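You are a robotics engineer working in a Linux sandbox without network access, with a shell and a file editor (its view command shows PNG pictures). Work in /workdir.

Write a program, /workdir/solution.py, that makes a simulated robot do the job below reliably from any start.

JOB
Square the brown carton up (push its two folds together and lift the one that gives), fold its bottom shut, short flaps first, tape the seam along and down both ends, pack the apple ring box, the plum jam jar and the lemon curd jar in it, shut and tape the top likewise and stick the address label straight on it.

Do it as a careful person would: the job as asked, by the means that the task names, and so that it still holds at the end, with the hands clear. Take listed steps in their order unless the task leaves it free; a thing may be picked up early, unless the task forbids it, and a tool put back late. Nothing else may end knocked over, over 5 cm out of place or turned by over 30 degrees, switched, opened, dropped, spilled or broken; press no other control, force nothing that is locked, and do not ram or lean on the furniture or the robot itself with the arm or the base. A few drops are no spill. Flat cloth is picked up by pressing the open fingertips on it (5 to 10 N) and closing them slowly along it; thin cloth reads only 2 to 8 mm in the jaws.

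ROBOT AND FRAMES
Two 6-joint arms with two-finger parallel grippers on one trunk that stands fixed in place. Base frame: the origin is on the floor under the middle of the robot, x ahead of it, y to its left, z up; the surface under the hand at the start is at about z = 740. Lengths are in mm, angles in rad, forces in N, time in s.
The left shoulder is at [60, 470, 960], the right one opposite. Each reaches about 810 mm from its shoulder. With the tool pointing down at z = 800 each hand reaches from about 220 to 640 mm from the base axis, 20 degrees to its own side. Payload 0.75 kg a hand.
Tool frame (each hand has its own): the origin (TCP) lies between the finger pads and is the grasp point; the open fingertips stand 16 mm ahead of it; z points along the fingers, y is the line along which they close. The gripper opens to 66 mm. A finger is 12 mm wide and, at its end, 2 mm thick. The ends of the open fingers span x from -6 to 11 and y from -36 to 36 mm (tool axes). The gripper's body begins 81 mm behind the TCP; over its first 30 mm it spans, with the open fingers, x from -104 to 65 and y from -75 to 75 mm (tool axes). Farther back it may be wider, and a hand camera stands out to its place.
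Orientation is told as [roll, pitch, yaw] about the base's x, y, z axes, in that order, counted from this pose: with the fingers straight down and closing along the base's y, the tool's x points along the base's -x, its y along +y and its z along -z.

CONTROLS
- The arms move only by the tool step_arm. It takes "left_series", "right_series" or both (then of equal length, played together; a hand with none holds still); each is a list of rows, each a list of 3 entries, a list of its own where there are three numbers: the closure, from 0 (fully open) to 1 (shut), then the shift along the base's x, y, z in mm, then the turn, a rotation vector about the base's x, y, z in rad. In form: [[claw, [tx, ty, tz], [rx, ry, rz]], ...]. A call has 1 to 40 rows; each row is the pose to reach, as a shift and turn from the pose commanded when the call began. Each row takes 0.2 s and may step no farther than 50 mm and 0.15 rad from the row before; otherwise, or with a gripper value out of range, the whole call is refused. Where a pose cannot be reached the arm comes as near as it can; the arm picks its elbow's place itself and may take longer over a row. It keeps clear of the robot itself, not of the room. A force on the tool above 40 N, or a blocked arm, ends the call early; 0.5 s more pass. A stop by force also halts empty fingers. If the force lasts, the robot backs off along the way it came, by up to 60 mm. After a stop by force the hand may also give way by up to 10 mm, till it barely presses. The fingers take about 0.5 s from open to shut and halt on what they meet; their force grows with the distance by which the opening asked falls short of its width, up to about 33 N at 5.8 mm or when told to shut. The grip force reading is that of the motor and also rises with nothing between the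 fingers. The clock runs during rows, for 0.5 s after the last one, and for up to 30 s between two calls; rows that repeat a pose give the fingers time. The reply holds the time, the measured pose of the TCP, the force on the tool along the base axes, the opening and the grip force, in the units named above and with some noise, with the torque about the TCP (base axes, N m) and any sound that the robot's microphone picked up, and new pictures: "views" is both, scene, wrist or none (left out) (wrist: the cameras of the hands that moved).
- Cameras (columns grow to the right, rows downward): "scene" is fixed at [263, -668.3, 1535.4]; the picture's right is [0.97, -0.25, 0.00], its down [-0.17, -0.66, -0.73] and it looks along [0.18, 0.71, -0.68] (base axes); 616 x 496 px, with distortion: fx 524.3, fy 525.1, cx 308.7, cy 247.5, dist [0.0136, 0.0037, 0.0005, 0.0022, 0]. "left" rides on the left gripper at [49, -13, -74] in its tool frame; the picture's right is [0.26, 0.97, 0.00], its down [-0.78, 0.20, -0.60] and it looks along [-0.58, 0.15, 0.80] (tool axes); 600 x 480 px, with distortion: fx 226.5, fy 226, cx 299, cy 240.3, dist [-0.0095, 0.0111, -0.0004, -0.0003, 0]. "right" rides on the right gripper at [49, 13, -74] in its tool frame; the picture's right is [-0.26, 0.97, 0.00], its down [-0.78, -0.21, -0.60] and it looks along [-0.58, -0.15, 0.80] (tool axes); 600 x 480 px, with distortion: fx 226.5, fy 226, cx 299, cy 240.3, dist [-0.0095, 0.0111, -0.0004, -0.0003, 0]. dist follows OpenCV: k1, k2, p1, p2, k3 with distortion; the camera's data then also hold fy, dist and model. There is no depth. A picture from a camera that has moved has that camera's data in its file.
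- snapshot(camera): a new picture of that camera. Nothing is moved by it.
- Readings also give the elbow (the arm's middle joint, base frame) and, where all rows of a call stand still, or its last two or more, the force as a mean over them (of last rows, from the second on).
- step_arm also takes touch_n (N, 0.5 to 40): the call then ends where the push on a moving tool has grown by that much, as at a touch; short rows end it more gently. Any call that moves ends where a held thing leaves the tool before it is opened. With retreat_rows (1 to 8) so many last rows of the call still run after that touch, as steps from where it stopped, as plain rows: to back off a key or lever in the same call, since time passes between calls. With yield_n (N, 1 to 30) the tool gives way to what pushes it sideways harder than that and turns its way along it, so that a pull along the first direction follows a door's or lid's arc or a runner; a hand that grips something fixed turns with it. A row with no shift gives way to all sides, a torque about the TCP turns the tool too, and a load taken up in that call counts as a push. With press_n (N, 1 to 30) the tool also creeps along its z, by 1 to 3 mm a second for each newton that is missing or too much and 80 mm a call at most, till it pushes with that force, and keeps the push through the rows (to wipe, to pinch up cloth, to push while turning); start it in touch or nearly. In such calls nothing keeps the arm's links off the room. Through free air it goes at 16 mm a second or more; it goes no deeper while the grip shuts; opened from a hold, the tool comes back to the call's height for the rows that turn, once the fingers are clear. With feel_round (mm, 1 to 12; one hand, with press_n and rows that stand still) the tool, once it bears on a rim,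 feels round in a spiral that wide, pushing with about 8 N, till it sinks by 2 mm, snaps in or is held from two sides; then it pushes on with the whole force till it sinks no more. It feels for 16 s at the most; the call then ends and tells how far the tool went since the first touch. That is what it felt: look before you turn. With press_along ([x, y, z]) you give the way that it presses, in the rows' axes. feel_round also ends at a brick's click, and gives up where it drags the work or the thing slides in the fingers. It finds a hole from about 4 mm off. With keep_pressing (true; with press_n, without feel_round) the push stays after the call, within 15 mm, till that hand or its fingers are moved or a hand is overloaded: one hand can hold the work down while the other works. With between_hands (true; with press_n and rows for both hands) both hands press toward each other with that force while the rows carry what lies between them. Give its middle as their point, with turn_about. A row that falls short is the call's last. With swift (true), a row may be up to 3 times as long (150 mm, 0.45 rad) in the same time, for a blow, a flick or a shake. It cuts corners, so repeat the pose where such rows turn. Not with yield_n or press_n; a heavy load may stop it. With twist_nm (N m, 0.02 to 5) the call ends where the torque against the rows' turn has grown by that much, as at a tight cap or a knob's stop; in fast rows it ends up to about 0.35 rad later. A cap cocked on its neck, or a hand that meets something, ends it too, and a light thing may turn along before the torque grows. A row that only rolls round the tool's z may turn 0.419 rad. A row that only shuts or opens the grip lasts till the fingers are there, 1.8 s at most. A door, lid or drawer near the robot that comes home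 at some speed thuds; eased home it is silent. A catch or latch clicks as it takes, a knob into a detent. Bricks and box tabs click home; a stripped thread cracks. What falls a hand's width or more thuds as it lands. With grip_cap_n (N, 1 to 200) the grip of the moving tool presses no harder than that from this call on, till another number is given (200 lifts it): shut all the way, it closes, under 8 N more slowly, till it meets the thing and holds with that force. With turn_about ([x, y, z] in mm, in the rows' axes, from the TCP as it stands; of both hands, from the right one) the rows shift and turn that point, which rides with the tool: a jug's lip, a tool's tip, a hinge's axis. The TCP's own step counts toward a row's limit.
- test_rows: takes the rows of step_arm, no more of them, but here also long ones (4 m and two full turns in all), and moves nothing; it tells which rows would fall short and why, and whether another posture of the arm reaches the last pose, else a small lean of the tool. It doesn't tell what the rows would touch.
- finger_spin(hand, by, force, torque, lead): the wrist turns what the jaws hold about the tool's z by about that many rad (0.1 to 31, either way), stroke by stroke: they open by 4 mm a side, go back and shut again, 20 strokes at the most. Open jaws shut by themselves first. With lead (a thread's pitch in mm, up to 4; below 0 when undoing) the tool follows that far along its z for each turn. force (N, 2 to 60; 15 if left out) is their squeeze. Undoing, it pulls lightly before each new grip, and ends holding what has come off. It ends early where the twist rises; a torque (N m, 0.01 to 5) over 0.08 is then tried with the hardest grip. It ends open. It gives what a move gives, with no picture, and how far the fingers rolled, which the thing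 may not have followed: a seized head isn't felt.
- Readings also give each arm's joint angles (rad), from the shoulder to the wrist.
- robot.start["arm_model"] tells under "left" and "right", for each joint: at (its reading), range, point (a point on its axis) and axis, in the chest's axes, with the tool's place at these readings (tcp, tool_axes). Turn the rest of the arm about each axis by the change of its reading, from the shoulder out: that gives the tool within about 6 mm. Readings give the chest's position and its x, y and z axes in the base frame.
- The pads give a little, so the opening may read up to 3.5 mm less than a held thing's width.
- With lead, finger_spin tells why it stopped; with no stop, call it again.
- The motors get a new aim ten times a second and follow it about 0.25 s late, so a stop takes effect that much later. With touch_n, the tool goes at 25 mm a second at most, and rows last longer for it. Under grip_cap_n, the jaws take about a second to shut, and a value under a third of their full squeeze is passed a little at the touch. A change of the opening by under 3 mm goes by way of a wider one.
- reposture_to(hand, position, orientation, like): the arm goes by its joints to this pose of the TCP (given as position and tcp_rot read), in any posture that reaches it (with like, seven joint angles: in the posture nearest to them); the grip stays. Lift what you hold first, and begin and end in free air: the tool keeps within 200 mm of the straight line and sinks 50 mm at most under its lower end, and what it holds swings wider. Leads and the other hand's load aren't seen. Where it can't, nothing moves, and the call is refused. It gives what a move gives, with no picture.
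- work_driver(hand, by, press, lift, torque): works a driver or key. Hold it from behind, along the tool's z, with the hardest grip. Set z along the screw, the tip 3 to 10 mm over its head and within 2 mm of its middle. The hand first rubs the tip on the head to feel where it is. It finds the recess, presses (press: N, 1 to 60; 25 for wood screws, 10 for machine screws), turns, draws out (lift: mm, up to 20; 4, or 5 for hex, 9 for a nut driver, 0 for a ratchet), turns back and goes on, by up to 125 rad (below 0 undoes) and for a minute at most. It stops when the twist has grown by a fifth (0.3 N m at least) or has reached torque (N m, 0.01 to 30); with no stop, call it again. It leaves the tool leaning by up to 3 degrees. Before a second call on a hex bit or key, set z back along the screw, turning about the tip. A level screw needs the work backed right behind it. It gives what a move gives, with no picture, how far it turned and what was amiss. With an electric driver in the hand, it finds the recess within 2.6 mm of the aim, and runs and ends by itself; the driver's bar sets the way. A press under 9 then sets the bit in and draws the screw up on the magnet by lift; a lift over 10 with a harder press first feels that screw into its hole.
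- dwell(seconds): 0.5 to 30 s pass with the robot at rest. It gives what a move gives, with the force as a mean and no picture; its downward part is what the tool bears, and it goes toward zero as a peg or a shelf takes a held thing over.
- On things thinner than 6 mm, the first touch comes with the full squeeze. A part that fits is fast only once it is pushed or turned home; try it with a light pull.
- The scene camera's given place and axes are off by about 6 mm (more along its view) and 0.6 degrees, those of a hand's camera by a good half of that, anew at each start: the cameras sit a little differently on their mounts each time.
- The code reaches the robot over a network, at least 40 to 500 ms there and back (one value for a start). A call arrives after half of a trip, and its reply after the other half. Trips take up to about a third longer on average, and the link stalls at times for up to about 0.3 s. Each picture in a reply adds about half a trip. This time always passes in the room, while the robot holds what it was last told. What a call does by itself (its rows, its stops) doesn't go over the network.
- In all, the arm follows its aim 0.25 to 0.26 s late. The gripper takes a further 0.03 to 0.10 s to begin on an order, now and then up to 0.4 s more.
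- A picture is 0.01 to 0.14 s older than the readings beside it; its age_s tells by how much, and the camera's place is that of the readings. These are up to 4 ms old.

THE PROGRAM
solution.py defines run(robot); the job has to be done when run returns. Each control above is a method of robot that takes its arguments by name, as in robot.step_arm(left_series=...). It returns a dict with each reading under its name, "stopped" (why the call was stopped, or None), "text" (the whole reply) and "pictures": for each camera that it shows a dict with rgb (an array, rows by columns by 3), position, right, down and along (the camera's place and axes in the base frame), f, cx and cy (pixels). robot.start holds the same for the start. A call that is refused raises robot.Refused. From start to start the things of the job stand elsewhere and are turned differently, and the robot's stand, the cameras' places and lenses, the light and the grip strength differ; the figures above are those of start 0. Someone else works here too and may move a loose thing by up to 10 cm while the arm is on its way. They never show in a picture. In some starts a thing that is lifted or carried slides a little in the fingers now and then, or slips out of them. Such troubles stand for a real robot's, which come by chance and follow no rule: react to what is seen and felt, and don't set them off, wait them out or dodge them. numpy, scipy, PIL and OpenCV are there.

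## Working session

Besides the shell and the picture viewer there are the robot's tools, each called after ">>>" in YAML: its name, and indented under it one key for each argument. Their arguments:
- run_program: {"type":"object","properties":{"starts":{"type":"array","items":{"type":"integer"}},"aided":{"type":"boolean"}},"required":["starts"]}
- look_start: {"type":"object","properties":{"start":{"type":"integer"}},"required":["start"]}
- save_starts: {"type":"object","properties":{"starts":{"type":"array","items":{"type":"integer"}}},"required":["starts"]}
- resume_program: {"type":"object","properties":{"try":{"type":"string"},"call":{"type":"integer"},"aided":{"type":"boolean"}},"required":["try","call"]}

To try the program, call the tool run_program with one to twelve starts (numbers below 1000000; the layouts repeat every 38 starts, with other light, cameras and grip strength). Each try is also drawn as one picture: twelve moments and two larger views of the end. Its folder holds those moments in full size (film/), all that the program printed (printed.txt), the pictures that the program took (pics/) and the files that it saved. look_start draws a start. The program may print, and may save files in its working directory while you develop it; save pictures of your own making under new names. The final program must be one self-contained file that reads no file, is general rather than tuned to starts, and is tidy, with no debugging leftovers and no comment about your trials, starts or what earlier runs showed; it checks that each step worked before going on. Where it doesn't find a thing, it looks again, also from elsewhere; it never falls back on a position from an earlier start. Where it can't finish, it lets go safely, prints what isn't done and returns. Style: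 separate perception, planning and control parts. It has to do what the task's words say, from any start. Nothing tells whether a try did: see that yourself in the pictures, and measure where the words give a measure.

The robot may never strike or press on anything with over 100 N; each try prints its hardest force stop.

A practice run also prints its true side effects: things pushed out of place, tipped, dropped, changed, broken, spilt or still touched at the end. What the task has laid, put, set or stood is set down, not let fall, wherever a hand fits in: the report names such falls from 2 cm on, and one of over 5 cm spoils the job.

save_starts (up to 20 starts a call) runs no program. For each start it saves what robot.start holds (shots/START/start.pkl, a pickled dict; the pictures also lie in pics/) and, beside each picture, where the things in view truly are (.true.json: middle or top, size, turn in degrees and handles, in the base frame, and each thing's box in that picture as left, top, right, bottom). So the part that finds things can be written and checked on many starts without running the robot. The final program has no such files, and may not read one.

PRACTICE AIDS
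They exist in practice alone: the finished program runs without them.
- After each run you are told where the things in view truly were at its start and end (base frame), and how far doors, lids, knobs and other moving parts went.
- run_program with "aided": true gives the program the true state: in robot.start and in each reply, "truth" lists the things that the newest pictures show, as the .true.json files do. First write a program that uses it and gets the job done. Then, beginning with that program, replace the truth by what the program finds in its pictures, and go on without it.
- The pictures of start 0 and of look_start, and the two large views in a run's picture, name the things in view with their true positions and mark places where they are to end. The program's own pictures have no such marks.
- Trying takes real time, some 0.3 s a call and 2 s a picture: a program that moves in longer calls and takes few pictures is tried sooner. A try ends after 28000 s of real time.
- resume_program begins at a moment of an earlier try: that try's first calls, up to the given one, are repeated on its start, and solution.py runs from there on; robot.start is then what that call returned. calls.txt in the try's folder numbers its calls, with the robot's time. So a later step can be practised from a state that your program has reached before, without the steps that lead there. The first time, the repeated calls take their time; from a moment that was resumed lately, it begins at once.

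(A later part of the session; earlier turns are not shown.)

```bash
cd /workdir; cat dev/job.py
```

```text
from lib import *
def lean(a,t): t=np.radians(t); return tool(a*np.sin(t)-Z*np.cos(t),y=np.cross(Z,a))
def st(b,t):
    T=b.T; b.log('#%d'%b.n,t,'L',b.tp('left').round(),b.force('left').round(),'R',b.tp('right').round(),b.force('right').round(),'th',T['left wall']['now'],T['brown carton']['centre'],T['brown carton']['yaw'],T['brown carton']['tilt'])
def qs(b): b.log('   q',*[np.degrees(b.qd[h]).round() for h in H])
ROOM=[slab(0,900,-900,600,742),slab(-300,200,-600,600,835),slab(250,700,60,400,815),slab(300,680,-600,-400,800),slab(660,900,-400,100,850),slab(700,900,-400,100,1005)]
def square(b,spot):
    def th(): return b.T['left wall']['now']
    for n,dz in enumerate((0,1.5,-1.5,3,0)):
        o,u,v=b.frame(); o[2]=742
        def dirn(a): return u*np.cos(np.radians(a))+Z*np.sin(np.radians(a))
        L=o-u*105; Rf=o+u*265; zr=8.9+dz-2.1
        if n==0: b.go(left=[tip(L-u*16+Z*150,lean(u,10),.4)],right=[tip(Rf+u*16+Z*150,lean(-u,20),.4)],hold=3)
        b.go(left=tip(L-u*14+Z*20,lean(u,15)),right=tip(Rf+u*12+Z*20,lean(-u,40)),fl=0*u,fr=0*u,hold=2)
        a=tip(Rf+u*8+Z*zr,lean(-u,40))
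        b.go(left=tip(L-u*6-Z*4,lean(u,15)),right=a,step=6); settle(b,right=a)
        b.go(left=tip(L-u*3-Z*4,lean(u,15)),right=(b.aim('right')[0]-u*6,),fl=u*6,fr=-u*8,least=4,step=6)
        for ph,f in ((4,12),(8,16),(12,19)):
            b.go(right=tip(L+dirn(ph)*372+Z*zr,lean(-u,40)),fl=u*f*.7,fr=-dirn(ph)*f,step=8); st(b,'p%d'%ph)
            if th()>5: break
        if th()>5 or b.fake: break
        b.go(right=tip(Rf+u*2+Z*(zr+2),lean(-u,40)),fl=u*5,fr=-u*7,step=8)
    else: return
    o,u,v=b.frame(); o[2]=742; piv=o+u*105
    def hold(piv,u,a,ph,f,tl,tr,**k):
        def dirn(a): return u*np.cos(np.radians(a))+Z*np.sin(np.radians(a))
        l=piv+210*dirn(180-ph); r=piv+160*dirn(a-ph); d=unit(l-r)
        b.go(left=tip(l+d*5,lean(u,tl)),right=tip(r-d*4+Z*1,lean(-u,tr)),fl=-d*f,fr=d*f,step=10,**k); st(b,'a%d/%d'%(a,ph))
    for k in ((35,3,10,15,40),(50,10,9,18,35),(70,27,7,23,35),(100,43,6,42,38),(135,58,8,58,46)): hold(piv,u,*k)
    u1=-Y; p1=V(spot[0],spot[1]+80,742)
    hold(piv+Z*20,u,135,58,8,58,46); hold(p1+Z*20,u1,135,58,8,58,46); hold(p1,u1,135,58,8,58,46,views='scene')
    for k in ((125,68,3,60,52),(110,75,2,60,55),(100,78,0,60,55)): hold(p1,u1,*k)
    b.go(right=[(b.aim('right')[0]-Y*35,)],step=10); st(b,'drop')
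    b.go(left=[(b.aim('left')[0]+Y*35+Z*15,)],right=[(b.aim('right')[0]-Y*10+Z*60,)],step=10,views='scene'); st(b,'lying')
def clamp(c,phi,gap,t=65):
    G=Ry(phi-90); return dict(left=tip(c+Y*gap[0],G@lean(-Y,t)),right=tip(c-Y*gap[1],G@lean(Y,t)))
def turn(b,c0,c1,lift,body,open0=(20,20),t1=65,f=7):
    """c0,c1: clamp centre before and after"""
    k=clamp(c0+Z*40,0,(80+open0[0]+15,80+open0[1]+15))
    for h in H: b.move(h,k[h],ROOM+[body],flip=True,g=.1)
    b.go(**clamp(c0,0,(80+open0[0],80+open0[1])),step=15)
    b.go(**clamp(c0,0,(82,82)),step=8); st(b,'near')
    b.go(**clamp(c0,0,(82,82)),fl=-Y*f,fr=Y*f,least=4,views='scene'); st(b,'clamped')
    top=max(c0[2],c1[2])+lift
    W=[clamp(V(c0[0],c0[1],top),0,(82,82))]+[clamp(V(*(c0+(c1-c0)*a/90)[:2],top),a,(82,82),65+(t1-65)*a/90) for a in range(10,91,10)]
    b.go(**{h:[w[h] for w in W] for h in H},step=12,views='scene'); st(b,'turned'); qs(b)
    b.go(**clamp(c1,90,(82,82),t1),step=6); st(b,'down')
    b.go(**clamp(c1,90,(82,82),t1),fl=0*Y,fr=0*Y,least=3)
    b.go(**clamp(c1,90,(110,110),t1),step=8,views='scene'); st(b,'free')
def arc(e,hinge,r,a,off=4): a=np.radians(a); return hinge+r*(Z*np.cos(a)+e*np.sin(a))-off*(e*np.cos(a)-Z*np.sin(a))
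FLAT=V(1,1,0)
def close(b,c):
    """c: middle of the rim (long flaps' hinge height)"""
    body=box(c-Z*49,(220,170,260))
    RL=lean(Rz(-25)@X,56); RR=Rx(10)@lean(-Y,0)
    hn=c-X*107-Z*4+Y*8; hf=c+X*107-Z*4-Y*6
    def near(a,r=55): return tip(arc(X,hn,r,a),RL)
    def far(a): return tip(arc(-X,hf,71,a)-X*33-RR[:,0]*2.75,RR)
    b.move('left',tip(hn-X*35+Z*60,RL),ROOM+[body],g=1)
    b.move('right',tip(far(0)[0]+X*15+Z*30,RR),ROOM+[body],g=0,flip=False)
    b.go(left=(near(0)[0]-X*8,RL),right=(far(0)[0]+X*12,RR),step=8)
    t=follow(b,left=[near(0)],right=[far(0)],tag='0')
    follow(b,t,left=[near(a) for a in(12,28,44,60)],right=[far(a) for a in(10,22,34,46)],fl=X*3,fr=-X*3,tag='s')
    follow(b,t,left=[near(a) for a in(74,84)],right=[far(a) for a in(54,60)],fl=-Z*4,fr=-Z*2-X,tag='s')
    follow(b,t,right=[far(a) for a in(75,88,95)],fr=-Z*5,tag='s',views='scene'); st(b,'')
    b.go(left=(b.aim('left')[0]+Z*35-X*30,),right=(b.aim('right')[0],),fl=0*Z,fr=-Z*8,step=8); b.carton('held'); st(b,'')
def longs(b,c):
    body=box(c-Z*49,(220,170,260)); t={h:np.zeros(3) for h in H}
    R2=lean(-Y,48)@Rz(-90); up=R2[:,1]*np.sign(R2[2,1]); hl=c+Y*82-X*8
    def lf(a,r,s): return tip(arc(-Y,hl-Y*s,r,a)-up*34-R2[:,0]*2.75,R2,0)
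    b.go(left=(b.aim('left')[0]+Z*40-X*70,))
    b.go(right=(b.aim('right')[0]-Y*14,),step=8)
    b.move('left',(lf(0,68,0)[0]+Y*30+Z*20,R2),ROOM+[body],g=0,flip=False,margin=15)
    follow(b,t,left=[lf(*k) for k in((0,68,0),(15,66,4),(32,64,10),(48,62,16),(62,58,20))],fl=-Y*2-Z*4,tag='l',views='scene'); st(b,'')
    b.go(right=[(b.aim('right')[0]+Z*20-Y*15,),(b.aim('right')[0]+Z*100-Y*25,)],left=[(lf(*k)[0]+t['left'],R2) for k in((68,55,21),(74,51,22),(80,47,23),(86,44,24))],fl=-Z*8,fr=0*Z,step=6); b.carton('right off')
    b.go(left=(lf(90,44,24)[0]+t['left']*FLAT,R2),fl=-Z*16,least=3); st(b,'press')
    R3=lean(Y,35); hr=c-Y*(82+24)+X*0
    def rf(a,s=0): return tip(arc(Y,hr+Y*s,66,a),R3)
    b.move('right',tip(hr-Y*35+Z*70,R3),ROOM+[body],g=.4,flip=False)
    follow(b,t,right=[rf(*k) for k in((0,0),(15,3),(30,5),(45,5),(60,5))],fr=Y*3-Z*2,tag='r',cap=15)
    follow(b,t,right=[rf(a,5) for a in(75,88)],fr=-Z*6,tag='b',views='scene',cap=15); st(b,'')
def top(b):
    if b.mem['stage']>10: c,e,n=base(b); return c+Z*98,e,n
    if b.fake: return V(410,-130,919),X,Y
    T=b.T['brown carton']; e=Rz(T['yaw'])@X; e=e*np.sign(e[0]); n=np.cross(Z,e); sk=b.T['left wall']['now']-90
    return V(*(np.array(T['centre'])-n*81.5+e*1.42*sk)[:2],T['centre'][2]+48),e,n
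def takeover(b):
    c,e,n=top(b); R=lean(Rz(40)@-n,53); p=c-e*52-n*4+Z*8
    b.go(left=(b.aim('left')[0]+Z*75+Y*25,),fl=0*Z,step=12); b.carton('left off')
    b.go(left=tip(p+n*45+Z*85,R,0)); b.carton('turned')
    t=follow(b,left=[tip(p+n*a+Z*z,R) for a,z in((28,56),(12,28),(0,5))],fl=-Z*3,tag='h')
    b.go(left=tip(p+t['left']*FLAT-Z*4,R),fl=-Z*22,least=3); st(b,'press')
    b.go(right=(b.aim('right')[0]+Z*80-Y*40,),fr=0*Z,step=12,views='scene'); b.carton('right off')
def getgun(b):
    from gun import graspT
    h='right'; c,e,n=top(b); body=box(c-Z*89,(220,170,180))
    c=V(487,-477,769); G=Rz(19); g=graspT(); p,R=c+G@g[0],G@g[1]
    b.move(h,(p+Z*70,R),ROOM+[body],g=.3,flip=False)
    b.go(right=(p+Z*6,R),step=10); settle(b,right=(p,R),tol=1); b.snap(h); b.go(right=(None,None,1),hold=4); st(b,'grip')
    b.load[h]=(.3,g[1].T@(V(30,-5,0)-g[0]))
    b.go(right=(p+Z*60,R),step=8); b.go(right=(p+Z*200,R),step=20)
    P=[(34,9,0,58),(139,-52,0,30),(100,-35,0,30),(-130,-16,0,22),(-90,-16,0,22)]
    b.mem['at']={h:g[1].T@(V(139,-52,0)-g[0])}
    b.mem['held']={h:np.array([[*(g[1].T@(V(*k[:3])-g[0])),k[3]] for k in P])}
def tape(b,F=10,W=6):
    from gun import graspT,gunR,gtool,roller
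    h='right'; g=graspT(); g=(g[0]+V(3,-2,0),g[1]); c,e,n=top(b); c=c+Z*2; body=box(c-Z*89,(220,170,180)); t=np.zeros(3)
    def go(x,z,al,nrm=None,f=0,drag=0,**k):
        N=0*Z if nrm is None else e*np.sin(np.radians(nrm))+Z*np.cos(np.radians(nrm)); D=np.cross(N,n); G=gunR(-e,al)
        ext=N*f-D*drag; a=G@unit(V(36,180,0)); flex=.55*ext+2.9*a*(a@ext)+n*12; P=c+e*x+Z*z
        b.go(right=gtool(P+t-flex,G,g),fr=-ext,**{'step':5,'turn':.06,**k})
        r=roller(b,g)[0]+flex; E=P-r; t[:]=np.clip(t+.7*(E-N*(N@E) if nrm in(None,0,90,-90) else n*(n@E)),-15,15); r=r-c
        T=b.T['blue tape gun']; s_=unit(Rz(0)@(np.array(T['centre'])-T['handles'][0])); s_=ex(n*np.radians(11.2))@s_; tr=np.array(T['centre'])+139*s_-52*np.cross(-n,s_)-c
        b.log('#%d %d,%d rol %s true %s t %s F %s M %.2f'%(b.n,x,z,V(r@e,r@n,r[2]).round(),V(tr@e,tr@n,tr[2]).round(),t.round(),b.force(h).round(),b.o['right_moment']@n),b.T['back wall']['centre'],b.o['right_finger_gap'])
    if np.linalg.norm(roller(b,g)[0]-c-e*145)>60: b.move(h,gtool(c+e*145+Z*30-n*12,gunR(-e,-14),g),ROOM+[body],flip=False)
    go(135,-45,-12,step=10); go(126,-45,-12,views='both'); go(120.5,-45,-12,90,W,least=4,hold=3)
    go(120.5,-25,-12,90,W,2); go(120.5,-2,-12,90,W,2,views='both')
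    go(119,9,-13,55,W,2,least=3); go(112,13,-14,20,7,2,least=3); go(100,12,-15,0,F,2,least=3); go(65,12,-20,0,F,2); go(25,12,-24,0,F,2,views='both')
    p,R=b.aim('left'); c,e,n=top(b); c=c+Z*2; R1=lean(-n,50); p1=c+n*62-e*10
    b.go(left=(p+Z*30,R),fl=0*Z,least=2); b.go(left=tip(p1+Z*35,R1,1),step=15); b.go(left=tip(p1,R1),fl=-Z*22,step=8,views='scene'); st(b,'moved')
    c,e,n=top(b); c=c+Z*2
    go(-25,12,-32,0,F,2); go(-70,12,-42,0,9,2,views='both'); c,e,n=top(b); c=c+Z*2; go(-104,12,-52,0,8,2,views='both')
    go(-116,11,-55,0,4,2,least=3); go(-128,4,-57,least=3); go(-130,-14,-58,least=3); go(-120.5,-16,-58,-90,6,1,least=4); go(-120.5,-32,-58,-90,6,2); go(-120.5,-50,-58,-90,6,2,views='both')
    for al in(-50,-44,-38): go(-120.5-max(0,al+41)*.45,-50,al,-90,6)
    b.snap('scene'); go(-145,-50,-38); go(-150,40,-42,step=10,views='both')
def putgun(b,height=180):
    from gun import graspT
    h='right'; c,e,n=top(b); body=box(V(c[0],c[1],742+height/2),(220,170,height))
    p,R=b.aim('left'); b.go(left=(p+Z*70+Y*60,R),fl=0*Z)
    c=V(487,-477,769); G=Rz(19); g=graspT(); p,R=c+G@g[0],G@g[1]
    b.move(h,(p+Z*110,R),ROOM[:3]+ROOM[4:]+[body],flip=False); b.go(right=(p+Z*25,R),step=15); settle(b,right=(p+Z*25,R),tol=2,n=1); b.snap(h); b.thing('blue tape gun')
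    b.load[h]=None; b.mem['at']={}; b.mem['held']={}
    b.go(right=(b.aim(h)[0]-Z*25,R),step=5,views='wrist'); st(b,'down'); b.thing('blue tape gun')
    b.go(right=(None,None,.3),hold=3); b.go(right=(b.aim(h)[0]+Z*90,R),step=15,views='wrist'); b.thing('blue tape gun')
def roll(b,c0,c1,top,body,phi0=0,t1=50,g=.25,f=7):
    def clamp(c,phi,gap,t=65):
        G=Ry(phi0+phi-90); return dict(left=tip(c+Y*gap,G@lean(-Y,t)),right=tip(c-Y*gap,G@lean(Y,t)))
    k=clamp(c0+Z*30,0,118)
    for h in H: b.move(h,k[h],ROOM+[body],flip=True,g=g)
    b.go(**clamp(c0,0,102),step=15); b.go(**clamp(c0,0,82),step=8); st(b,'near')
    b.go(**clamp(c0,0,82),fl=-Y*f,fr=Y*f,least=4,views='scene'); st(b,'clamped')
    W=[clamp(V(c0[0],c0[1],top),0,82)]+[clamp(V(*(c0+(c1-c0)*a/90)[:2],top+(c1[2]+30-top)*max(0,a-50)/40),a,82,65+(t1-65)*a/90) for a in range(10,91,10)]
    b.go(**{h:[w[h] for w in W] for h in H},step=12,views='scene'); st(b,'turned'); qs(b)
    b.go(**clamp(c1,90,82,t1),step=6); st(b,'down')
    b.go(**clamp(c1,90,82,t1),fl=0*Y,fr=0*Y,least=3)
    b.go(**clamp(c1,90,110,t1),step=8,views='scene'); st(b,'free')
def flip1(b,spot):
    c,e,n=top(b); c0=V(c[0],c[1],885); roll(b,c0,V(spot[0]+50,(c[1]+spot[1])/2,742+108),742+200,box(c-Z*89,(220,170,180)),phi0=10)
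def flip2(b,spot):
    T=b.T['brown carton']; c=V(T['centre'][0],T['centre'][1]-81.5,742+108) if not b.fake else V(spot[0]+35,-105,850)
    roll(b,c+V(-18,0,50),V(spot[0]+50,spot[1],742+3+70),742+200,box(c-X*40,(180,170,216)),t1=42)
GOODS=('apple ring box','plum jam jar','lemon curd jar')
def base(b):
    if b.fake: return V(389,-162,742),X,Y
    T=b.T['brown carton']; e=Rz(T['yaw'])@X; e=e*np.sign(e[0]); n=np.cross(Z,e); sk=90-b.T['left wall']['now']
    return V(*(np.array(T['centre'])-n*81.5+e*1.42*sk)[:2],742),e,n
def pick(b,h,name,a,t,off=0):
    c,e,n=base(b); T=b.T[name]; p=np.array(T['centre']); hh=T['size'][2]
    others=[box(b.T[k]['centre'],b.T[k]['size'],b.T[k]['yaw']) for k in GOODS if k!=name]; room=ROOM[:2]+ROOM[3:]+others+[box(c+Z*90,(220,170,180)),slab(490,650,170,330,815)]
    R=lean(a,t); G=p+Z*(hh/2-8)+a*off-R[:,0]*2.75
    b.move(h,(G+Z*60,R),room+[box(p,T['size'],T['yaw'])],g=0); b.go(**{h:(G+Z*28,R)},step=12); settle(b,**{h:(G+Z*28,R)},tol=1); b.snap(h)
    b.go(**{h:(b.aim(h)[0]-Z*28,R)},step=6); b.go(**{h:(None,None,1)},hold=4); b.say('grip',[h])
    b.load[h]=(.15,R.T@(p-G)); b.go(**{h:(G+Z*30,R)},step=8,views='wrist'); b.say('lift',[h]); b.thing(name)
    return G,R,room
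def relay(b,name,to,a1,t=25):
    h='left'; T=b.T[name]; a=Rz(T['yaw'])@X if 'box' in name else unit(V(1,-1,0)); a=a*np.sign(-a[1]); G,R,room=pick(b,h,name,a,t)
    R1=lean(a1,t); G1=V(*to,0)-R1[:,0]*2.75*FLAT+Z*G[2]
    b.go(left=[(G+Z*95,R),(G1+Z*95,R1),(G1+Z*20,R1)],step=20); settle(b,left=(G1+Z*20,R1),tol=1.5,n=1)
    b.load[h]=None; b.go(left=(b.aim(h)[0]-Z*20,R1),step=5); b.say('down',[h]); b.go(left=(None,None,0),hold=3); b.go(left=(b.aim(h)[0]+Z*60,R1),step=12,views='both'); b.thing(name)
    b.go(left=(V(330,300,960),R1))
    if b.fake: T['centre'][:2]=to; T['yaw']=np.degrees(np.arctan2(a1[1],a1[0]))
def pack(b,name,se,sn,t=24,off=0,tilt=11):
    h='right'; c,e,n=base(b); T=b.T[name]; hh=T['size'][2]; a=Rz(T['yaw'])@X if 'box' in name else unit(V(.3,1,0)); a=a*np.sign(a[1])
    G,R,room=pick(b,h,name,a,t,off); u=unit(FLAT*(SH[h]-G))
    b.go(right=[(G+Z*100+u*10,R),(G+Z*200+u*45,R)],step=20); b.thing(name)
    R=lean(n*sn,t); K=ex(-n*se*np.radians(tilt))
    def at(x,z,K=K): return (c+e*x*se+n*35*sn+Z*z-K@R[:,0]*2.75,K@R)
    z0=7+(hh-8)*np.cos(np.radians(tilt))+26*np.sin(np.radians(tilt))
    if sn<0: b.go(right=(c+Z*262,lean(e,t)),step=20)
    b.go(right=at(14,z0+190),step=20); settle(b,right=at(14,z0+190),tol=1.5,n=1); b.say('mouth',[h]); b.snap('scene'); b.thing(name); tr=b.aim(h)[0]-b.pose(h)[0]
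    def go(x,z,**k): p,R=at(x,z); b.go(right=(p+tr,R),**k)
    go(22,z0+60,step=14); go(34,z0+15,step=8,views='scene'); b.say('low',[h]); b.thing(name); b.carton()
    b.load[h]=None; go(34,z0-2,step=4); b.say('down',[h]); b.go(right=[(None,None,g) for g in(.3,.2,.1,0)],hold=2,views='wrist'); b.thing(name)
    go(30,z0+30,step=6,views='both'); b.thing(name); b.carton()
    go(15,z0+150,step=15,views='both'); b.thing(name); b.carton()
def getlabel(b,th=12):
    h='left'; c,e,n=base(b); T=b.T['address label']; u=Rz(T['yaw'])@Y; u=u*np.sign(u[0]); p=np.array(T['centre'])-u*(57-17)
    R=lean(u,90-th)@Rz(90); room=ROOM[:2]+ROOM[3:]+[box(c+Z*50,(220,170,102)),box(p+u*66-Z*38,(120,118,75),T['yaw'])]
    b.move(h,tip(p-u*50+Z*15,R),room,g=.6,flip=True); b.go(left=tip(p-u*28,R),step=8); settle(b,left=tip(p-u*28,R),tol=.7); b.snap(h); b.snap('scene')
    b.go(left=(b.aim(h)[0]+u*28,R),step=6); settle(b,left=tip(p,R),tol=.7); b.snap(h); b.go(left=(None,None,1),hold=4,views='both'); b.say('grip',[h]); b.thing('address label')
    p,R=b.aim(h)
    for d,z in((15,3),(40,8),(80,15),(110,60)): b.go(left=(p-u*d+Z*z,R),step=6,views='both'); b.say('pull',[h]); b.thing('address label')
def nudge(b):
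    c,e,n=base(b); R=lean(n,50); room=ROOM[:2]+ROOM[3:]+[box(c+Z*50,(220,170,102))]
    b.move('right',tip(c-n*110+Z*45,R),room,g=0); b.go(right=tip(c-n*33+Z*40,R),fr=n*5,step=8,views='scene'); b.carton('nudged'); b.say('n',['right'])
    b.go(right=tip(c-n*80+Z*60,R),fr=0*n); b.go(right=tip(c-n*80+Z*170,R),views='scene'); b.carton('nudged')
def putlabel(b,th=17):
    h='left'; c,e,n=base(b)
    if b.fake: c=c+Y*45
    room=ROOM[:2]+ROOM[3:]+[box(c+Z*50,(220,170,102))]; c=c+Z*100+n*41; e=Rz(-8)@e; R=lean(e,90-th)@Rz(90)
    def lab(t): b.thing('address label')
    b.go(left=(b.aim(h)[0]+Z*70,)); b.go(left=tip(V(400,120,960),R)); b.go(left=tip(c-e*28+Z*70,R),views='scene'); settle(b,left=tip(c-e*28+Z*70,R),tol=1); lab(0)
    t=None
    for x,z in((-29,50),(-34,35),(-38,20),(-40,11)): t=follow(b,t,left=[tip(c+e*x+Z*z,R)],views='scene',step=5); b.say('lay',[h]); lab(0)
    R2=lean(n,20)
    b.move('right',tip(c+e*42+Z*30,R2),room,g=1)
    for x in(42,10):
        b.go(right=tip(c+e*x+Z*12,R2),fr=0*Z,step=8); b.go(right=tip(c+e*x,R2),fr=-Z*8,step=4,least=3,views='scene'); b.say('press',['right']); lab(0)
    b.go(left=(None,None,.85),hold=3); p,R=b.aim(h)
    for d in(8,25,60): b.go(left=(p-e*d+Z*d*.2,R),step=4,views='scene'); b.say('out',[h]); lab(0)
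    b.go(left=(p-e*60+Z*120+n*100,R))
    b.go(right=tip(c-e*50,R2),fr=-Z*6,step=8,views='scene'); lab(0)
    b.go(right=tip(c-e*50+Z*60,R2),fr=0*Z); b.go(right=(V(400,-330,1000),),views='both'); lab(0); b.carton()
def run(robot):
    b=Bot(robot); b.fake=not hasattr(robot,'reposture_to'); spot=V(395,-115,742)
    if b.n==291 and b.mem['stage']==19: b.mem['stage']=20; p,R=b.aim('right'); b.go(right=[(p-X*25,R),(p-X*28+Z*90,R)],fr=0*X,step=8)
    if b.fake and len(sys.argv)>1: b.mem['stage']=float(sys.argv[1])
    def stage(n,f):
        if b.mem.get('stage',0)<n: b.log('== stage',n,'after call',b.n); b.mem['stage']=n-1; f(); b.mem['stage']=n; b.keep()
    stage(1,lambda:square(b,spot))
    stage(2,lambda:turn(b,spot+V(-20,0,145),spot+V(40,0,143),45,box(spot+V(0,35,105),(256,230,210)),open0=(50,20)))
    stage(3,lambda:close(b,top(b)[0]))
    stage(4,lambda:longs(b,top(b)[0]))
    stage(5,lambda:takeover(b))
    stage(6,lambda:getgun(b))
    stage(7,lambda:tape(b))
    stage(8,lambda:putgun(b))
    stage(9,lambda:flip1(b,V(395,-120,742)))
    stage(10,lambda:flip2(b,V(395,-120,742)))
    stage(10.5,lambda:b.go(left=[(b.aim('left')[0]+Y*60+Z*90,),(V(330,300,960),)],right=(b.aim('right')[0]+Z*80-Y*40,)))
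    stage(11,lambda:pack(b,GOODS[1],1,1))
    stage(12,lambda:relay(b,GOODS[0],(330,90),unit(V(-.2,-1,0))))
    stage(13,lambda:pack(b,GOODS[0],-1,1,24,22))
    stage(14,lambda:relay(b,GOODS[2],(320,90),unit(V(.5,-1,0))))
    stage(15,lambda:pack(b,GOODS[2],1,-1))
    stage(16,lambda:close(b,top(b)[0]))
    stage(17,lambda:longs(b,top(b)[0]))
    stage(18,lambda:takeover(b))
    stage(19,lambda:getgun(b))
    stage(20,lambda:tape(b))
    stage(21,lambda:putgun(b,102))
    stage(22,lambda:getlabel(b))
    stage(22.5,lambda:nudge(b))
    stage(23,lambda:putlabel(b))
if __name__=='__main__':
    from fake import Fake
    os.chdir('/workdir/tmp'); s=pickle.load(open('/workdir/shots/0/start.pkl','rb')); s['truth']=json.load(open('/workdir/shots/0/pics/000_scene.true.json'))['things']+[dict(name='blue tape gun',centre=[0,0,0],handles=[[1,1,1]])]
    try: run(Fake(s))
    finally: print(os.popen('grep -E " q |route" log.txt; tail -n 2 log.txt').read())
```

```bash
cd /workdir; cat dev/lib.py dev/gun.py dev/hook.py dev/x2.py; cat tmp/tab.py; python3 tmp/tab.py
```

```text
import sys,json,pickle,os,time,cv2,re
from plan import *
np.set_printoptions(precision=1,suppress=True,linewidth=200)
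H=('left','right'); Z=V(0,0,1); X=V(1,0,0); Y=V(0,1,0)
BAND=np.radians(V(.08,.66,.40,.18,.2,.15)); SOFT=np.radians(V(.95,.17,.12,.7,.6,2.0))
def tip(p,R,*g): return (np.asarray(p,float)-R[:,2]*16,R)+g
def grav(h,q,load=None):
    def U(q):
        p,R,e,w=fk(h,q,True); u=0.8*(.67*e)[2]+0.32*(e+.35*(w-e))[2]+0.41*(e+.85*(w-e))[2]+0.115*(w+R[:,2]*45)[2]+0.6*(w+R@V(-12,0,105))[2]
        return 9.81e-3*(u+(load[0]*(p+R@load[1])[2] if load else 0))
    u=U(q); return -np.array([(U(q+d)-u)/1e-5 for d in np.eye(6)*1e-5])
def torque(h,q,F,at=V(0,0,16)):
    def P(q): p,R=fk(h,q); return p+R@at
    p=P(q); return np.array([(P(q+d)-p)@F/1e-5 for d in np.eye(6)*1e-5])*1e-3
def iknear(h,p,R,q0):
    c=[q for q in(ik(h,p,R),ik(h,p,R,True)) if q is not None]
    return min(c,key=lambda q:np.abs(q-q0).sum()) if c else None
class Bot:
    def __init__(s,robot,cal='/workdir/dev/cal_start0.pkl',state=None):
        s.r=robot; s.o=robot.start; s.n=0; s.cal=pickle.load(open(cal,'rb'))
        s.g={h:float(np.clip(1-s.o[h+'_finger_gap']/66,0,1)) for h in H}; s.load={h:None for h in H}
        s.push={h:np.zeros(3) for h in H}; s.dir={h:np.zeros(6) for h in H}; s.qd={h:s.q(h) for h in H}
        s.c={h:fk(h,s.q(h)-SOFT*grav(h,s.q(h))) for h in H}
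        s.f=open('log.txt','w'); s.T={}; s.hist=[]; s.t0=time.time(); s.mem={}
        if s.o['time']>0:
            import glob
            best=(8,None,None)
            for f in sorted(glob.glob('/workdir/runs/*/state.pkl'))[::-1][:14]:
                for k,x in pickle.load(open(f,'rb')).items():
                    e=np.abs(V(*k[1:])-np.r_[s.o['left_position'],s.o['right_position']]).max()+abs(k[0]-s.o['time'])/(1+.01*s.o['time'])
                    if e<best[0]: best=(e,f,x)
            if best[1]: s.c,s.g,s.dir,s.qd,s.load,s.n,s.T,s.mem,s.push=pickle.loads(best[2]); s.log('state from',best[1][14:],s.n,'%.1f'%best[0])
            else: s.log('NO STATE')
        s.st={}; s.take(s.o)
    def log(s,*a): print(*a,file=s.f,flush=True)
    def keep(s):
        s.st[(s.o['time'],*s.o['left_position'],*s.o['right_position'])]=pickle.dumps((s.c,s.g,s.dir,s.qd,s.load,s.n,s.T,s.mem,s.push)); pickle.dump(s.st,open('state.pkl','wb'))
    def take(s,o):
        s.o=o
        ex_=[l for l in o.get('text','').split('\n') if l and not l.startswith(('left_','right_','left joints','right joints','time','chest','pictures','truth','stop','taken'))]
        if ex_: s.log('   txt #%d'%s.n,' | '.join(ex_)[:300])
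        for t in o.get('truth') or []: s.T[t['name'].replace('brown carton ','')]=t
        s.hist.append({k:v for k,v in o.items() if k not in('pictures',)}|{'n':s.n,'cams':{c:{k:v for k,v in p.items() if k!='rgb'} for c,p in (o.get('pictures') or {}).items()},'cmd':dict(s.c),'true':{h:s.pose(h) for h in H}})
        pickle.dump(s.hist,open('hist.pkl','wb')); s.keep()
    def q(s,h): return iknear(h,np.array(s.o[h+'_position'],float),rpy(s.o[h+'_tcp_rot']),np.delete(s.o[h+'_joint angles'],2))
    def true(s,h,q): p,R=fk(h,q+np.radians(s.cal[h][:6])); return p+s.cal[h][6:9],R
    def joints(s,h,p,R,near):
        q=iknear(h,p-s.cal[h][6:9],R,near); return None if q is None else q-np.radians(s.cal[h][:6])
    def pose(s,h): return s.true(h,s.q(h))
    def aim(s,h): return s.true(h,s.qd[h])
    def force(s,h): return np.array(s.o[h+'_wrist_force'])
    def rows(s,h,way,step,turn):
        q=s.qd[h]; p,R=s.aim(h); g=s.g[h]; out=[]
        for w in way:
            if isinstance(w,np.ndarray):
                n=1
                while True:
                    P=[fk(h,q+(w-q)*i/n) for i in range(n+1)]
                    if all(np.linalg.norm(a[0]-e[0])<step and np.linalg.norm(rv(a[1]@e[1].T))<turn for a,e in zip(P,P[1:])): break
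                    n+=1
                out+=[(q+(w-q)*(i+1)/n,g) for i in range(n)]; q=w; p,R=s.true(h,q); continue
            p1=p if w[0] is None else np.asarray(w[0],float); R1=R if len(w)<2 or w[1] is None else w[1]; g1=g if len(w)<3 else w[2]
            d=p1-p; v=rv(R1@R.T); n=max(1,int(np.ceil(max(np.linalg.norm(d)/step,np.linalg.norm(v)/turn)-1e-6)))
            for i in range(n):
                q1=s.joints(h,p+d*(i+1)/n,ex(v*(i+1)/n)@R,q)
                if not ok(q1): raise RuntimeError('unreach %s %s %s'%(h,p+d*(i+1)/n,q1))
                q=q1; out.append((q,g1))
            p,R,g=p1,R1,g1
        return out
    def J(s,h,p,R,flip=False):
        q=ik(h,np.asarray(p,float)-s.cal[h][6:9],R,flip)
        if not ok(q): raise RuntimeError('unreach J %s %s %s'%(h,p,q))
        return q-np.radians(s.cal[h][:6])
    def go(s,left=None,right=None,step=30,turn=0.1,hold=1,views=None,tag=None,fl=None,fr=None,least=1,**kw):
        W={h:(w if isinstance(w,list) else [w]) for h,w in(('left',left),('right',right)) if w is not None}
        Rw={h:s.rows(h,w,step,turn) for h,w in W.items()}
        m=max(least,*map(len,Rw.values())); n=m+hold; C={}; F1={'left':fl,'right':fr}
        for h in Rw:
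            Rw[h]+=[Rw[h][-1]]*(n-len(Rw[h])); d=s.dir[h]; q0=s.qd[h]; C[h]=[]
            for i,(q,g) in enumerate(Rw[h]):
                f=s.push[h] if F1[h] is None else s.push[h]+(F1[h]-s.push[h])*min(1,(i+1)/m)
                d=np.clip(d+(q-q0)/np.radians(.12),-1,1); q0=q
                C[h].append((fk(h,q+BAND*d+SOFT*(torque(h,q,f,s.mem.get('at',{}).get(h,V(0,0,16)))-grav(h,q,s.load[h]))),g,q,d,f))
        if s.fake:
            for h in Rw:
                d=clearance(h,np.array([q+np.radians(s.cal[h][:6]) for q,g in Rw[h]]),s.shape(h),[slab(-300,200,-600,600,835)]).min()
                if d<25: s.log('   route-low platform',h,s.mem.get('stage'),round(d))
        i=0
        while i<n:
            P={h:(C[h][i-1][0] if i else s.c[h],C[h][i][0]) for h in Rw}
            if any(np.linalg.norm(a[0]-e[0])>48 or np.linalg.norm(rv(e[1]@a[1].T))>.145 for a,e in P.values()):
                for h,(a,e) in P.items(): C[h].insert(i,(((a[0]+e[0])/2,ex(rv(e[1]@a[1].T)/2)@a[1]),*C[h][i][1:]))
                n+=1
            else: i+=1
        for k in range(0,n,40):
            a={h+'_series':[[float(g),[float(x) for x in p-s.c[h][0]],[float(x) for x in rv(R@s.c[h][1].T)]] for (p,R),g,*_ in C[h][k:k+40]] for h in Rw}
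            if views and k+40>=n: a['views']=views
            s.o=o=s.r.step_arm(**a,**kw); s.n+=1
            m=re.search(r'row (\d+)',o['stopped'] or ''); i=int(m.group(1))-1 if m else -1
            for h in Rw: s.c[h],s.g[h],s.qd[h],s.dir[h],s.push[h]=C[h][k:k+40][i]
            if o['stopped']:
                s.log('   STOP #%d'%s.n,o['stopped'][:130])
                for h in Rw: s.lost(h)
            elif 'press_n' in kw or 'yield_n' in kw:
                for h in Rw: s.lost(h)
            s.take(o)
            if o['stopped']: break
        s.say(tag,Rw)
        return s.o
    def shape(s,h,g=None):
        B=hand_balls(h,66*(1-(s.g[h] if g is None else g))); x=s.mem.get('held',{}).get(h)
        return B if x is None else np.vstack([B,x])
    def path(s,h,goal,boxes,flip=None,g=None,oq=None,margin=25):
        "joint route to a true pose (p,R); flip None = nearest branch"
        off=np.radians(s.cal[h][:6]); q0=s.qd[h]+off; oh=H[1-H.index(h)]
        C=[q for q in(ik(h,goal[0]-s.cal[h][6:9],goal[1],f) for f in((False,True) if flip is None else (flip,))) if ok(q)]
        if not C: raise RuntimeError('unreach path %s %s'%(h,goal[0]))
        q1=min(C,key=lambda q:np.linalg.norm((q-q0)*WEIGHT))
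        P,r=balls(oh,(s.qd[oh] if oq is None else oq)+np.radians(s.cal[oh][:6]),s.shape(oh))
        boxes=[(c-s.cal[h][6:9],a,R) for c,a,R in boxes]
        W=route(h,q0,q1,s.shape(h,g),boxes,(P[0],r),margin)
        s.log('   route',h,len(W),np.degrees(q1).round(),'clr',clearance(h,q1,s.shape(h,g),boxes,(P[0],r)).round())
        return ([] if g is None else [(None,None,g)])+[q-off for q in W]
    def move(s,h,goal,boxes,flip=None,g=None,margin=25,**k):
        W=s.path(h,goal,boxes,flip,g,margin=margin); run=[]; q=s.qd[h]; k={'step':36,'turn':.12,**k}
        for w in W:
            if isinstance(w,np.ndarray):
                if q[4]*w[4]<0:
                    t0=q[4]/(q[4]-w[4]); dt=.25/abs(q[4]-w[4]); A=q+(w-q)*max(0,t0-dt); B=q+(w-q)*min(1,t0+dt)
                    s.go(**{h:run+[A]},step=36,turn=.12); run=[]; s.jump(h,B)
                q=w
            run.append(w)
        s.go(**{h:run or [W[-1]]},**k)
        e=np.degrees(s.q(h)-s.qd[h])
        if np.abs(e).max()>8 and not s.fake: raise RuntimeError('lost %s'%e)
    def jump(s,h,q):
        c=fk(h,q-SOFT*grav(h,q,s.load[h])); t=s.o['time']
        if s.fake: s.go(**{h:[q]},step=36,turn=.12); return
        o=s.r.reposture_to(hand=h,position=[float(x) for x in c[0]],orientation=[float(x) for x in Rot.from_matrix(c[1]@R0).as_euler('xyz')],like=[float(x) for x in np.insert(q,2,0)])
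        s.n+=1; s.c[h]=c; s.qd[h]=q; s.dir[h]=np.zeros(6); s.push[h]=np.zeros(3); s.take(o); s.log('   jump %.1fs'%(o['time']-t),np.degrees(s.q(h)-q),o['stopped'])
    def lost(s,h):
        s.qd[h]=q=s.q(h); s.c[h]=fk(h,q); s.push[h]=np.zeros(3)
    def sync(s,h):
        q=s.q(h); c=fk(h,q-SOFT*grav(h,q,s.load[h]))
        o=s.r.reposture_to(hand=h,position=[float(x) for x in c[0]],orientation=[float(x) for x in Rot.from_matrix(c[1]@R0).as_euler('xyz')],like=[float(x) for x in np.insert(q,2,0)])
        s.n+=1; s.c[h]=c; s.qd[h]=q; s.dir[h]=np.zeros(6); s.take(o)
    def say(s,tag,hs=H):
        if tag is None: return
        for h in hs:
            p,R=s.pose(h); a=s.aim(h); s.log('#%d %s'%(s.n,tag),h[0],p,'e',p-a[0],np.degrees(rv(R@a[1].T)).round(0).astype(int),'F',s.force(h).round(0).astype(int),'gap',s.o[h+'_finger_gap'])
    def snap(s,cam):
        o=s.r.snapshot(camera=cam); s.n+=1; s.take({**s.o,**o}); return o
    def wait(s,t): o=s.r.dwell(seconds=t); s.n+=1; s.take(o)
    def tp(s,h): p,R=s.pose(h); return p+R[:,2]*16
    def frame(s):
        o=np.array(s.T['brown carton']['centre']); u=np.array(s.T['right wall']['pivot'])-o; u=unit(V(u[0],u[1],0)); return o,u,V(-u[1],u[0],0)
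    def carton(s,tag=''):
        T=s.T; c=T.get('brown carton',{}); cur={t['name'][13:] for t in s.o.get('truth') or []}
        s.log('   ',tag,'C',[int(x) for x in c.get('centre')],int(c.get('yaw')),c.get('tilt'),' '.join('%s%s%.0f'%(''.join(w[0] for w in k.split()[:-1])+('W' if 'wall' in k else ''),'=' if k in cur else '~',t['now']) for k,t in sorted(T.items()) if 'now' in t and k!='back wall' and (abs(t['now'])>2 or 'wall' in k)))
    def thing(s,n):
        t=s.T.get(n,{}); s.log('    ',n,t.get('centre'),t.get('yaw'),t.get('tilt'),t.get('size'),t.get('handles'))
def variant():
    f='/workdir/tmp/counter'; n=int(open(f).read()) if os.path.exists(f) else 0
    open(f,'w').write(str(n+1)); return n
def settle(b,n=2,tol=.6,**aims):
    for _ in range(n):
        W={}
        for h,(p,R,*g) in aims.items():
            e=b.pose(h)[0]-p
            if np.abs(e).max()>tol: W[h]=(b.aim(h)[0]-e,R)
        if not W: return
        b.go(**W,hold=1)

def follow(b,trim=None,mask=V(1,1,1),gain=.8,cap=25,tag=None,views=None,**k):
    """waypoints of both hands, one call each; position errors are integrated into trim"""
    P={h:k.pop(h) for h in H if h in k}; trim={h:np.zeros(3) for h in H} if trim is None else trim; n=len(next(iter(P.values())))
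    for i in range(n):
        b.go(**{h:(P[h][i][0]+trim[h],*P[h][i][1:]) for h in P},views=views if i==n-1 else None,**{'step':8,**k})
        E={h:P[h][i][0]+P[h][i][1][:,2]*16-b.tp(h) for h in P}
        for h in P: trim[h]=np.clip(trim[h]+gain*mask*E[h],-cap,cap)
        if tag: b.carton('%s %s'%(tag,' '.join('%s e%s t%s'%(h[0],E[h].round().astype(int),trim[h].round().astype(int)) for h in P)))
    return trim
from lib import *
ROLLER=V(139,-52,0)
def gunframe(b):
    t=b.T['blue tape gun']; return np.array(t['centre']),Rz(t['yaw'])
def graspT(s=-41,tau=45,w=-6):
    a=np.radians(tau); return V(s,-16,w),tool(V(np.sin(a),0,-np.cos(a)),y=-Y)
def gunR(d,al):
    w=np.cross(Z,d); n=-Z; s=ex(-w*np.radians(al))@n
    return np.column_stack([s,np.cross(w,s),w])
def gtool(c,G,g): return (c+G@(g[0]-ROLLER),G@g[1])
def roller(b,g,h='right'):
    p,R=b.pose(h); G=R@g[1].T; return p+G@(ROLLER-g[0]),G


# ---------------------------------------------------------------- dev harness
import pickle,time,os,glob,copyreg
np.set_printoptions(precision=1,suppress=True,linewidth=200)
_LOG=[None]
def log(*a):
    if _LOG[0] is None: _LOG[0]=open('log.txt','w')
    print(*a,file=_LOG[0],flush=True)
class Spy:
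    def __init__(s,r):
        s.r=r; s.start=r.start; s.Refused=r.Refused; s.n=0; s.T={}; s.seen=set(); s.o=r.start; s.see(r.start)
    def see(s,o):
        if o.get('truth'): s.seen=set()
        for t in o.get('truth') or []: k=t['name'].replace('brown carton ',''); s.T[k]=t; s.seen.add(k)
        x=[l for l in o.get('text','').split('\n') if l and not l.startswith(('left_','right_','left joints','right joints','time','chest','pictures','truth','taken','stopped: None'))]
        if x and s.n: log('   txt #%d'%s.n,' | '.join(x)[:200])
        s.o={**s.o,**o}
    def __getattr__(s,k):
        if k.startswith('__'): raise AttributeError(k)
        f=getattr(s.r,k)
        def call(**a):
            try: o=f(**a)
            except s.Refused as e: log('   REFUSED',k,str(e)[:100]); raise
            s.n+=1; s.see(o); return o
        return call
def _pack(v):
    d=dict(v.__dict__); d['rgb']=cv2.imencode('.jpg',v.rgb[...,::-1],[1,98,cv2.IMWRITE_JPEG_SAMPLING_FACTOR,cv2.IMWRITE_JPEG_SAMPLING_FACTOR_444])[1]
    return {k:(tuple(x) if isinstance(x,Pose) else x) for k,x in d.items() if k!='cache'}
def unpack(d):
    v=View.__new__(View); v.__dict__.update(d); v.rgb=cv2.imdecode(d['rgb'],1)[...,::-1].copy(); v.given=Pose(*d['given']); v.cache={}
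    if 'tool' in d: v.tool=Pose(*d['tool'])
    return v
def run(robot):
    r=Spy(robot); b=Body(r); V=b.views(); mat=rough_mat([v for v in V if v.name=='scene']); log('mat',mat); out=[]
    room=[slab(0,900,-900,600,830),slab(mat[0]+200,900,mat[1]-300,mat[1]+300,1005)]; L,R=b.arms.values()
    def keep(v,tag): out.append((tag,_pack(v))); pickle.dump((out,r.T,mat),open('views.pkl','wb'))
    for v in V: keep(v,'start')
    def rest(a):
        t=level(mat+(vec(0,350,0) if a is L else vec(0,-340,0)),780)
        o=viewpoints(b.space(a,room),t,370,(12,25),(180,150,210)); q,p=min(o,key=lambda o:abs(o[1].R[0,0])*300+length([o[0],a.goal])*.2+abs(o[0][5])*40)
        b.travel(a,p,room,False,0); log('rest',np.degrees(q).round())
    rest(R); keep(b.snapshot(RIGHT),'rest')
    for a in (L,R):
        o=[x for d in(330,400) for x in viewpoints(b.space(a,room),level(mat,MAT),d,(8,25,42))]; log(a.hand,len(o))
        W=list(varied(o,a.goal,6)); E=[o[i] for i in np.random.default_rng(0).choice(len(o),2)]
        for k,(q,p) in enumerate(W+E):
            b.travel(a,p,room,False,0); keep(b.snapshot(a.hand),'cal' if k<6 else 'test'); log(np.degrees(q).round(),a.miss(),r.o['time'])
        rest(a); keep(b.snapshot(a.hand),'rest')
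    keep(b.snapshot('scene'),'scene')
import sys; sys.path.insert(0,'dev')
from vis import *
ims=[]
for s in range(38):
    T={t['name']:t for f in glob.glob(f'shots/{s}/pics/*.true.json') for t in json.load(open(f))['things']}
    c=loadpic(f'shots/{s}/pics/000_scene'); im=c.ortho(180,820,-680,460,742,4)
    im=np.ascontiguousarray(np.rot90(im,-1)); cv2.putText(im,str(s),(2,14),0,.5,(255,255,0)); ims.append(im)
    def f(n):
        t=T.get(n); return '%4d %4d %4d'%(*t['centre'][:2],t['yaw']) if t else ' '*14
    print('%2d'%s,' |'.join(f(n) for n in('brown carton','apple ring box','plum jam jar','lemon curd jar','address label','blue tape gun')),{T[n]['centre'][2] for n in T if n in('address label','plum jam jar')}-{815,775} or '')
ims+=[ims[0]*0]*2
save('tmp/a.png',np.vstack([np.hstack(ims[k:k+10]) for k in range(0,40,10)]))
 0  465  -14  -89 | 408  199  111 | 296  109   28 | 309  197   20 | 569  248 -124 |               
 1  386  -99  -94 | 561  125   14 | 293  258  118 | 355  160  -49 | 497  257  -89 |               
 2  467 -153 -106 | 487   88   -7 | 327  144   47 | 599   82 -172 | 511  201  -94 |               
 3  410 -145  -77 | 453   57    2 | 325  125   28 | 421  177 -145 | 546  197  -96 |               
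 4  372 -158  -92 | 427   75  -90 | 311   55   74 | 345  197  156 | 587  181 -113 |               
 5                | 516  167  -13 | 309  331   65 | 416  266  127 | 591  298  -96 |               
 6                | 543   11  -41 | 342   42  159 | 334  175  177 | 472  146  -92 |               
 7  403 -236  -76 | 372  -45 -176 | 436  156 -167 | 328   61  164 | 554  100  -87 |               
 8  507 -126 -107 | 399   90   47 | 368  217 -157 | 288   28  -69 | 559  118  -82 | 453 -519   17 
 9  418  -84 -101 | 557   87  116 | 413  193 -169 | 307  194   69 | 536  234  -96 |               
10  379  -35 -100 | 358  375  -63 | 333  234   -9 | 422  258  123 | 595  229 -103 |               
11  404 -132  -78 | 394  123   89 | 486  209  -48 | 324  212    2 | 632  125  -57 |               
12  404 -164  -90 | 468   92  -93 | 384   46  112 | 364  158   61 | 615  121  -88 |               
13  463 -142 -119 | 409   88 -177 | 569   77   99 | 375  177  158 | 523  194  -92 |               
14  310  -99  -86 | 557  119   -4 | 385  110 -140 | 293  236  171 | 431  233  -74 |               
15                | 410  172  173 | 418   60 -163 | 329   23  147 | 556   98  -96 |               
16  467 -172  -85 | 552   19    3 | 407   46   97 | 384  128   80 | 603  137 -100 |               
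17  483 -169  -79 | 443   53    8 | 303  -45   -4 | 423  138 -163 | 603  173  -63 |               {777.0}
18  449 -143  -84 | 597   48  -21 | 439   55  -76 | 442  186 -115 | 567  184  -84 |               
19  428 -159  -95 | 353   61    5 | 307  254   14 | 432  147  -69 | 583  158  -53 |               
20  453 -125 -107 | 419   73   -3 | 427  154   -1 | 329  145  -91 | 556  169  -83 |               
21  417  -70  -91 | 512  133  178 | 339  157  158 | 360  254   26 | 473  246  -83 |               
22  455  -49  -80 | 452  211    8 | 360  126  -72 | 303  273 -140 | 618  238  -98 |               
23                | 599  -63  172 | 540  155  -87 | 399  158  -88 | 632   88  -90 |               
24  364  -50  -89 | 395  256  -85 | 504  176  -47 | 286  241 -112 | 513  293  -83 |               
25  463 -105  -76 | 615  114    1 | 410  206 -168 | 447  130  -93 | 567  232  -86 |               
26  354 -156 -102 | 374  108   80 | 338  232  150 | 284   69   68 | 536  131 -120 |               
27  379  -32  -92 | 394  198  144 | 451  325  122 | 309  315   37 | 604  286  -86 |               
28  453 -186  -66 | 318   18  104 | 543   17 -117 | 352  218  -58 | 481  143  -65 |               {777.0}
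29  422 -117  -90 | 322  160  161 | 492   54  152 | 596   71  121 | 532  188  -90 |               
30                | 494   55   11 | 311   75  139 | 418  152  107 | 607   61 -104 |               
31  455 -149  -83 | 627   71 -180 | 300   65   47 | 358  167  134 | 577  180  -90 |               
32                | 581   86  175 | 444   78   -3 | 356  179 -140 | 524  207  -97 |               
33  422 -150  -76 | 453   34    0 | 327   36  -89 | 422  126  135 | 586  140  -78 |               
34  427  -73  -76 | 631  118   -1 | 429  223   39 | 324  212  -67 | 564  233  -94 |               
35  472  -98  -83 | 656  109  -88 | 412  213   96 | 453  112 -170 | 531  257  -92 |               
36  404  -86  -82 | 491  197  -78 | 371  259  -71 | 632  130 -108 | 625  253  -92 |               
37  398 -149  -84 | 385  250 -103 | 430  141  -93 | 616   58  141 | 564  189  -93 |               
```

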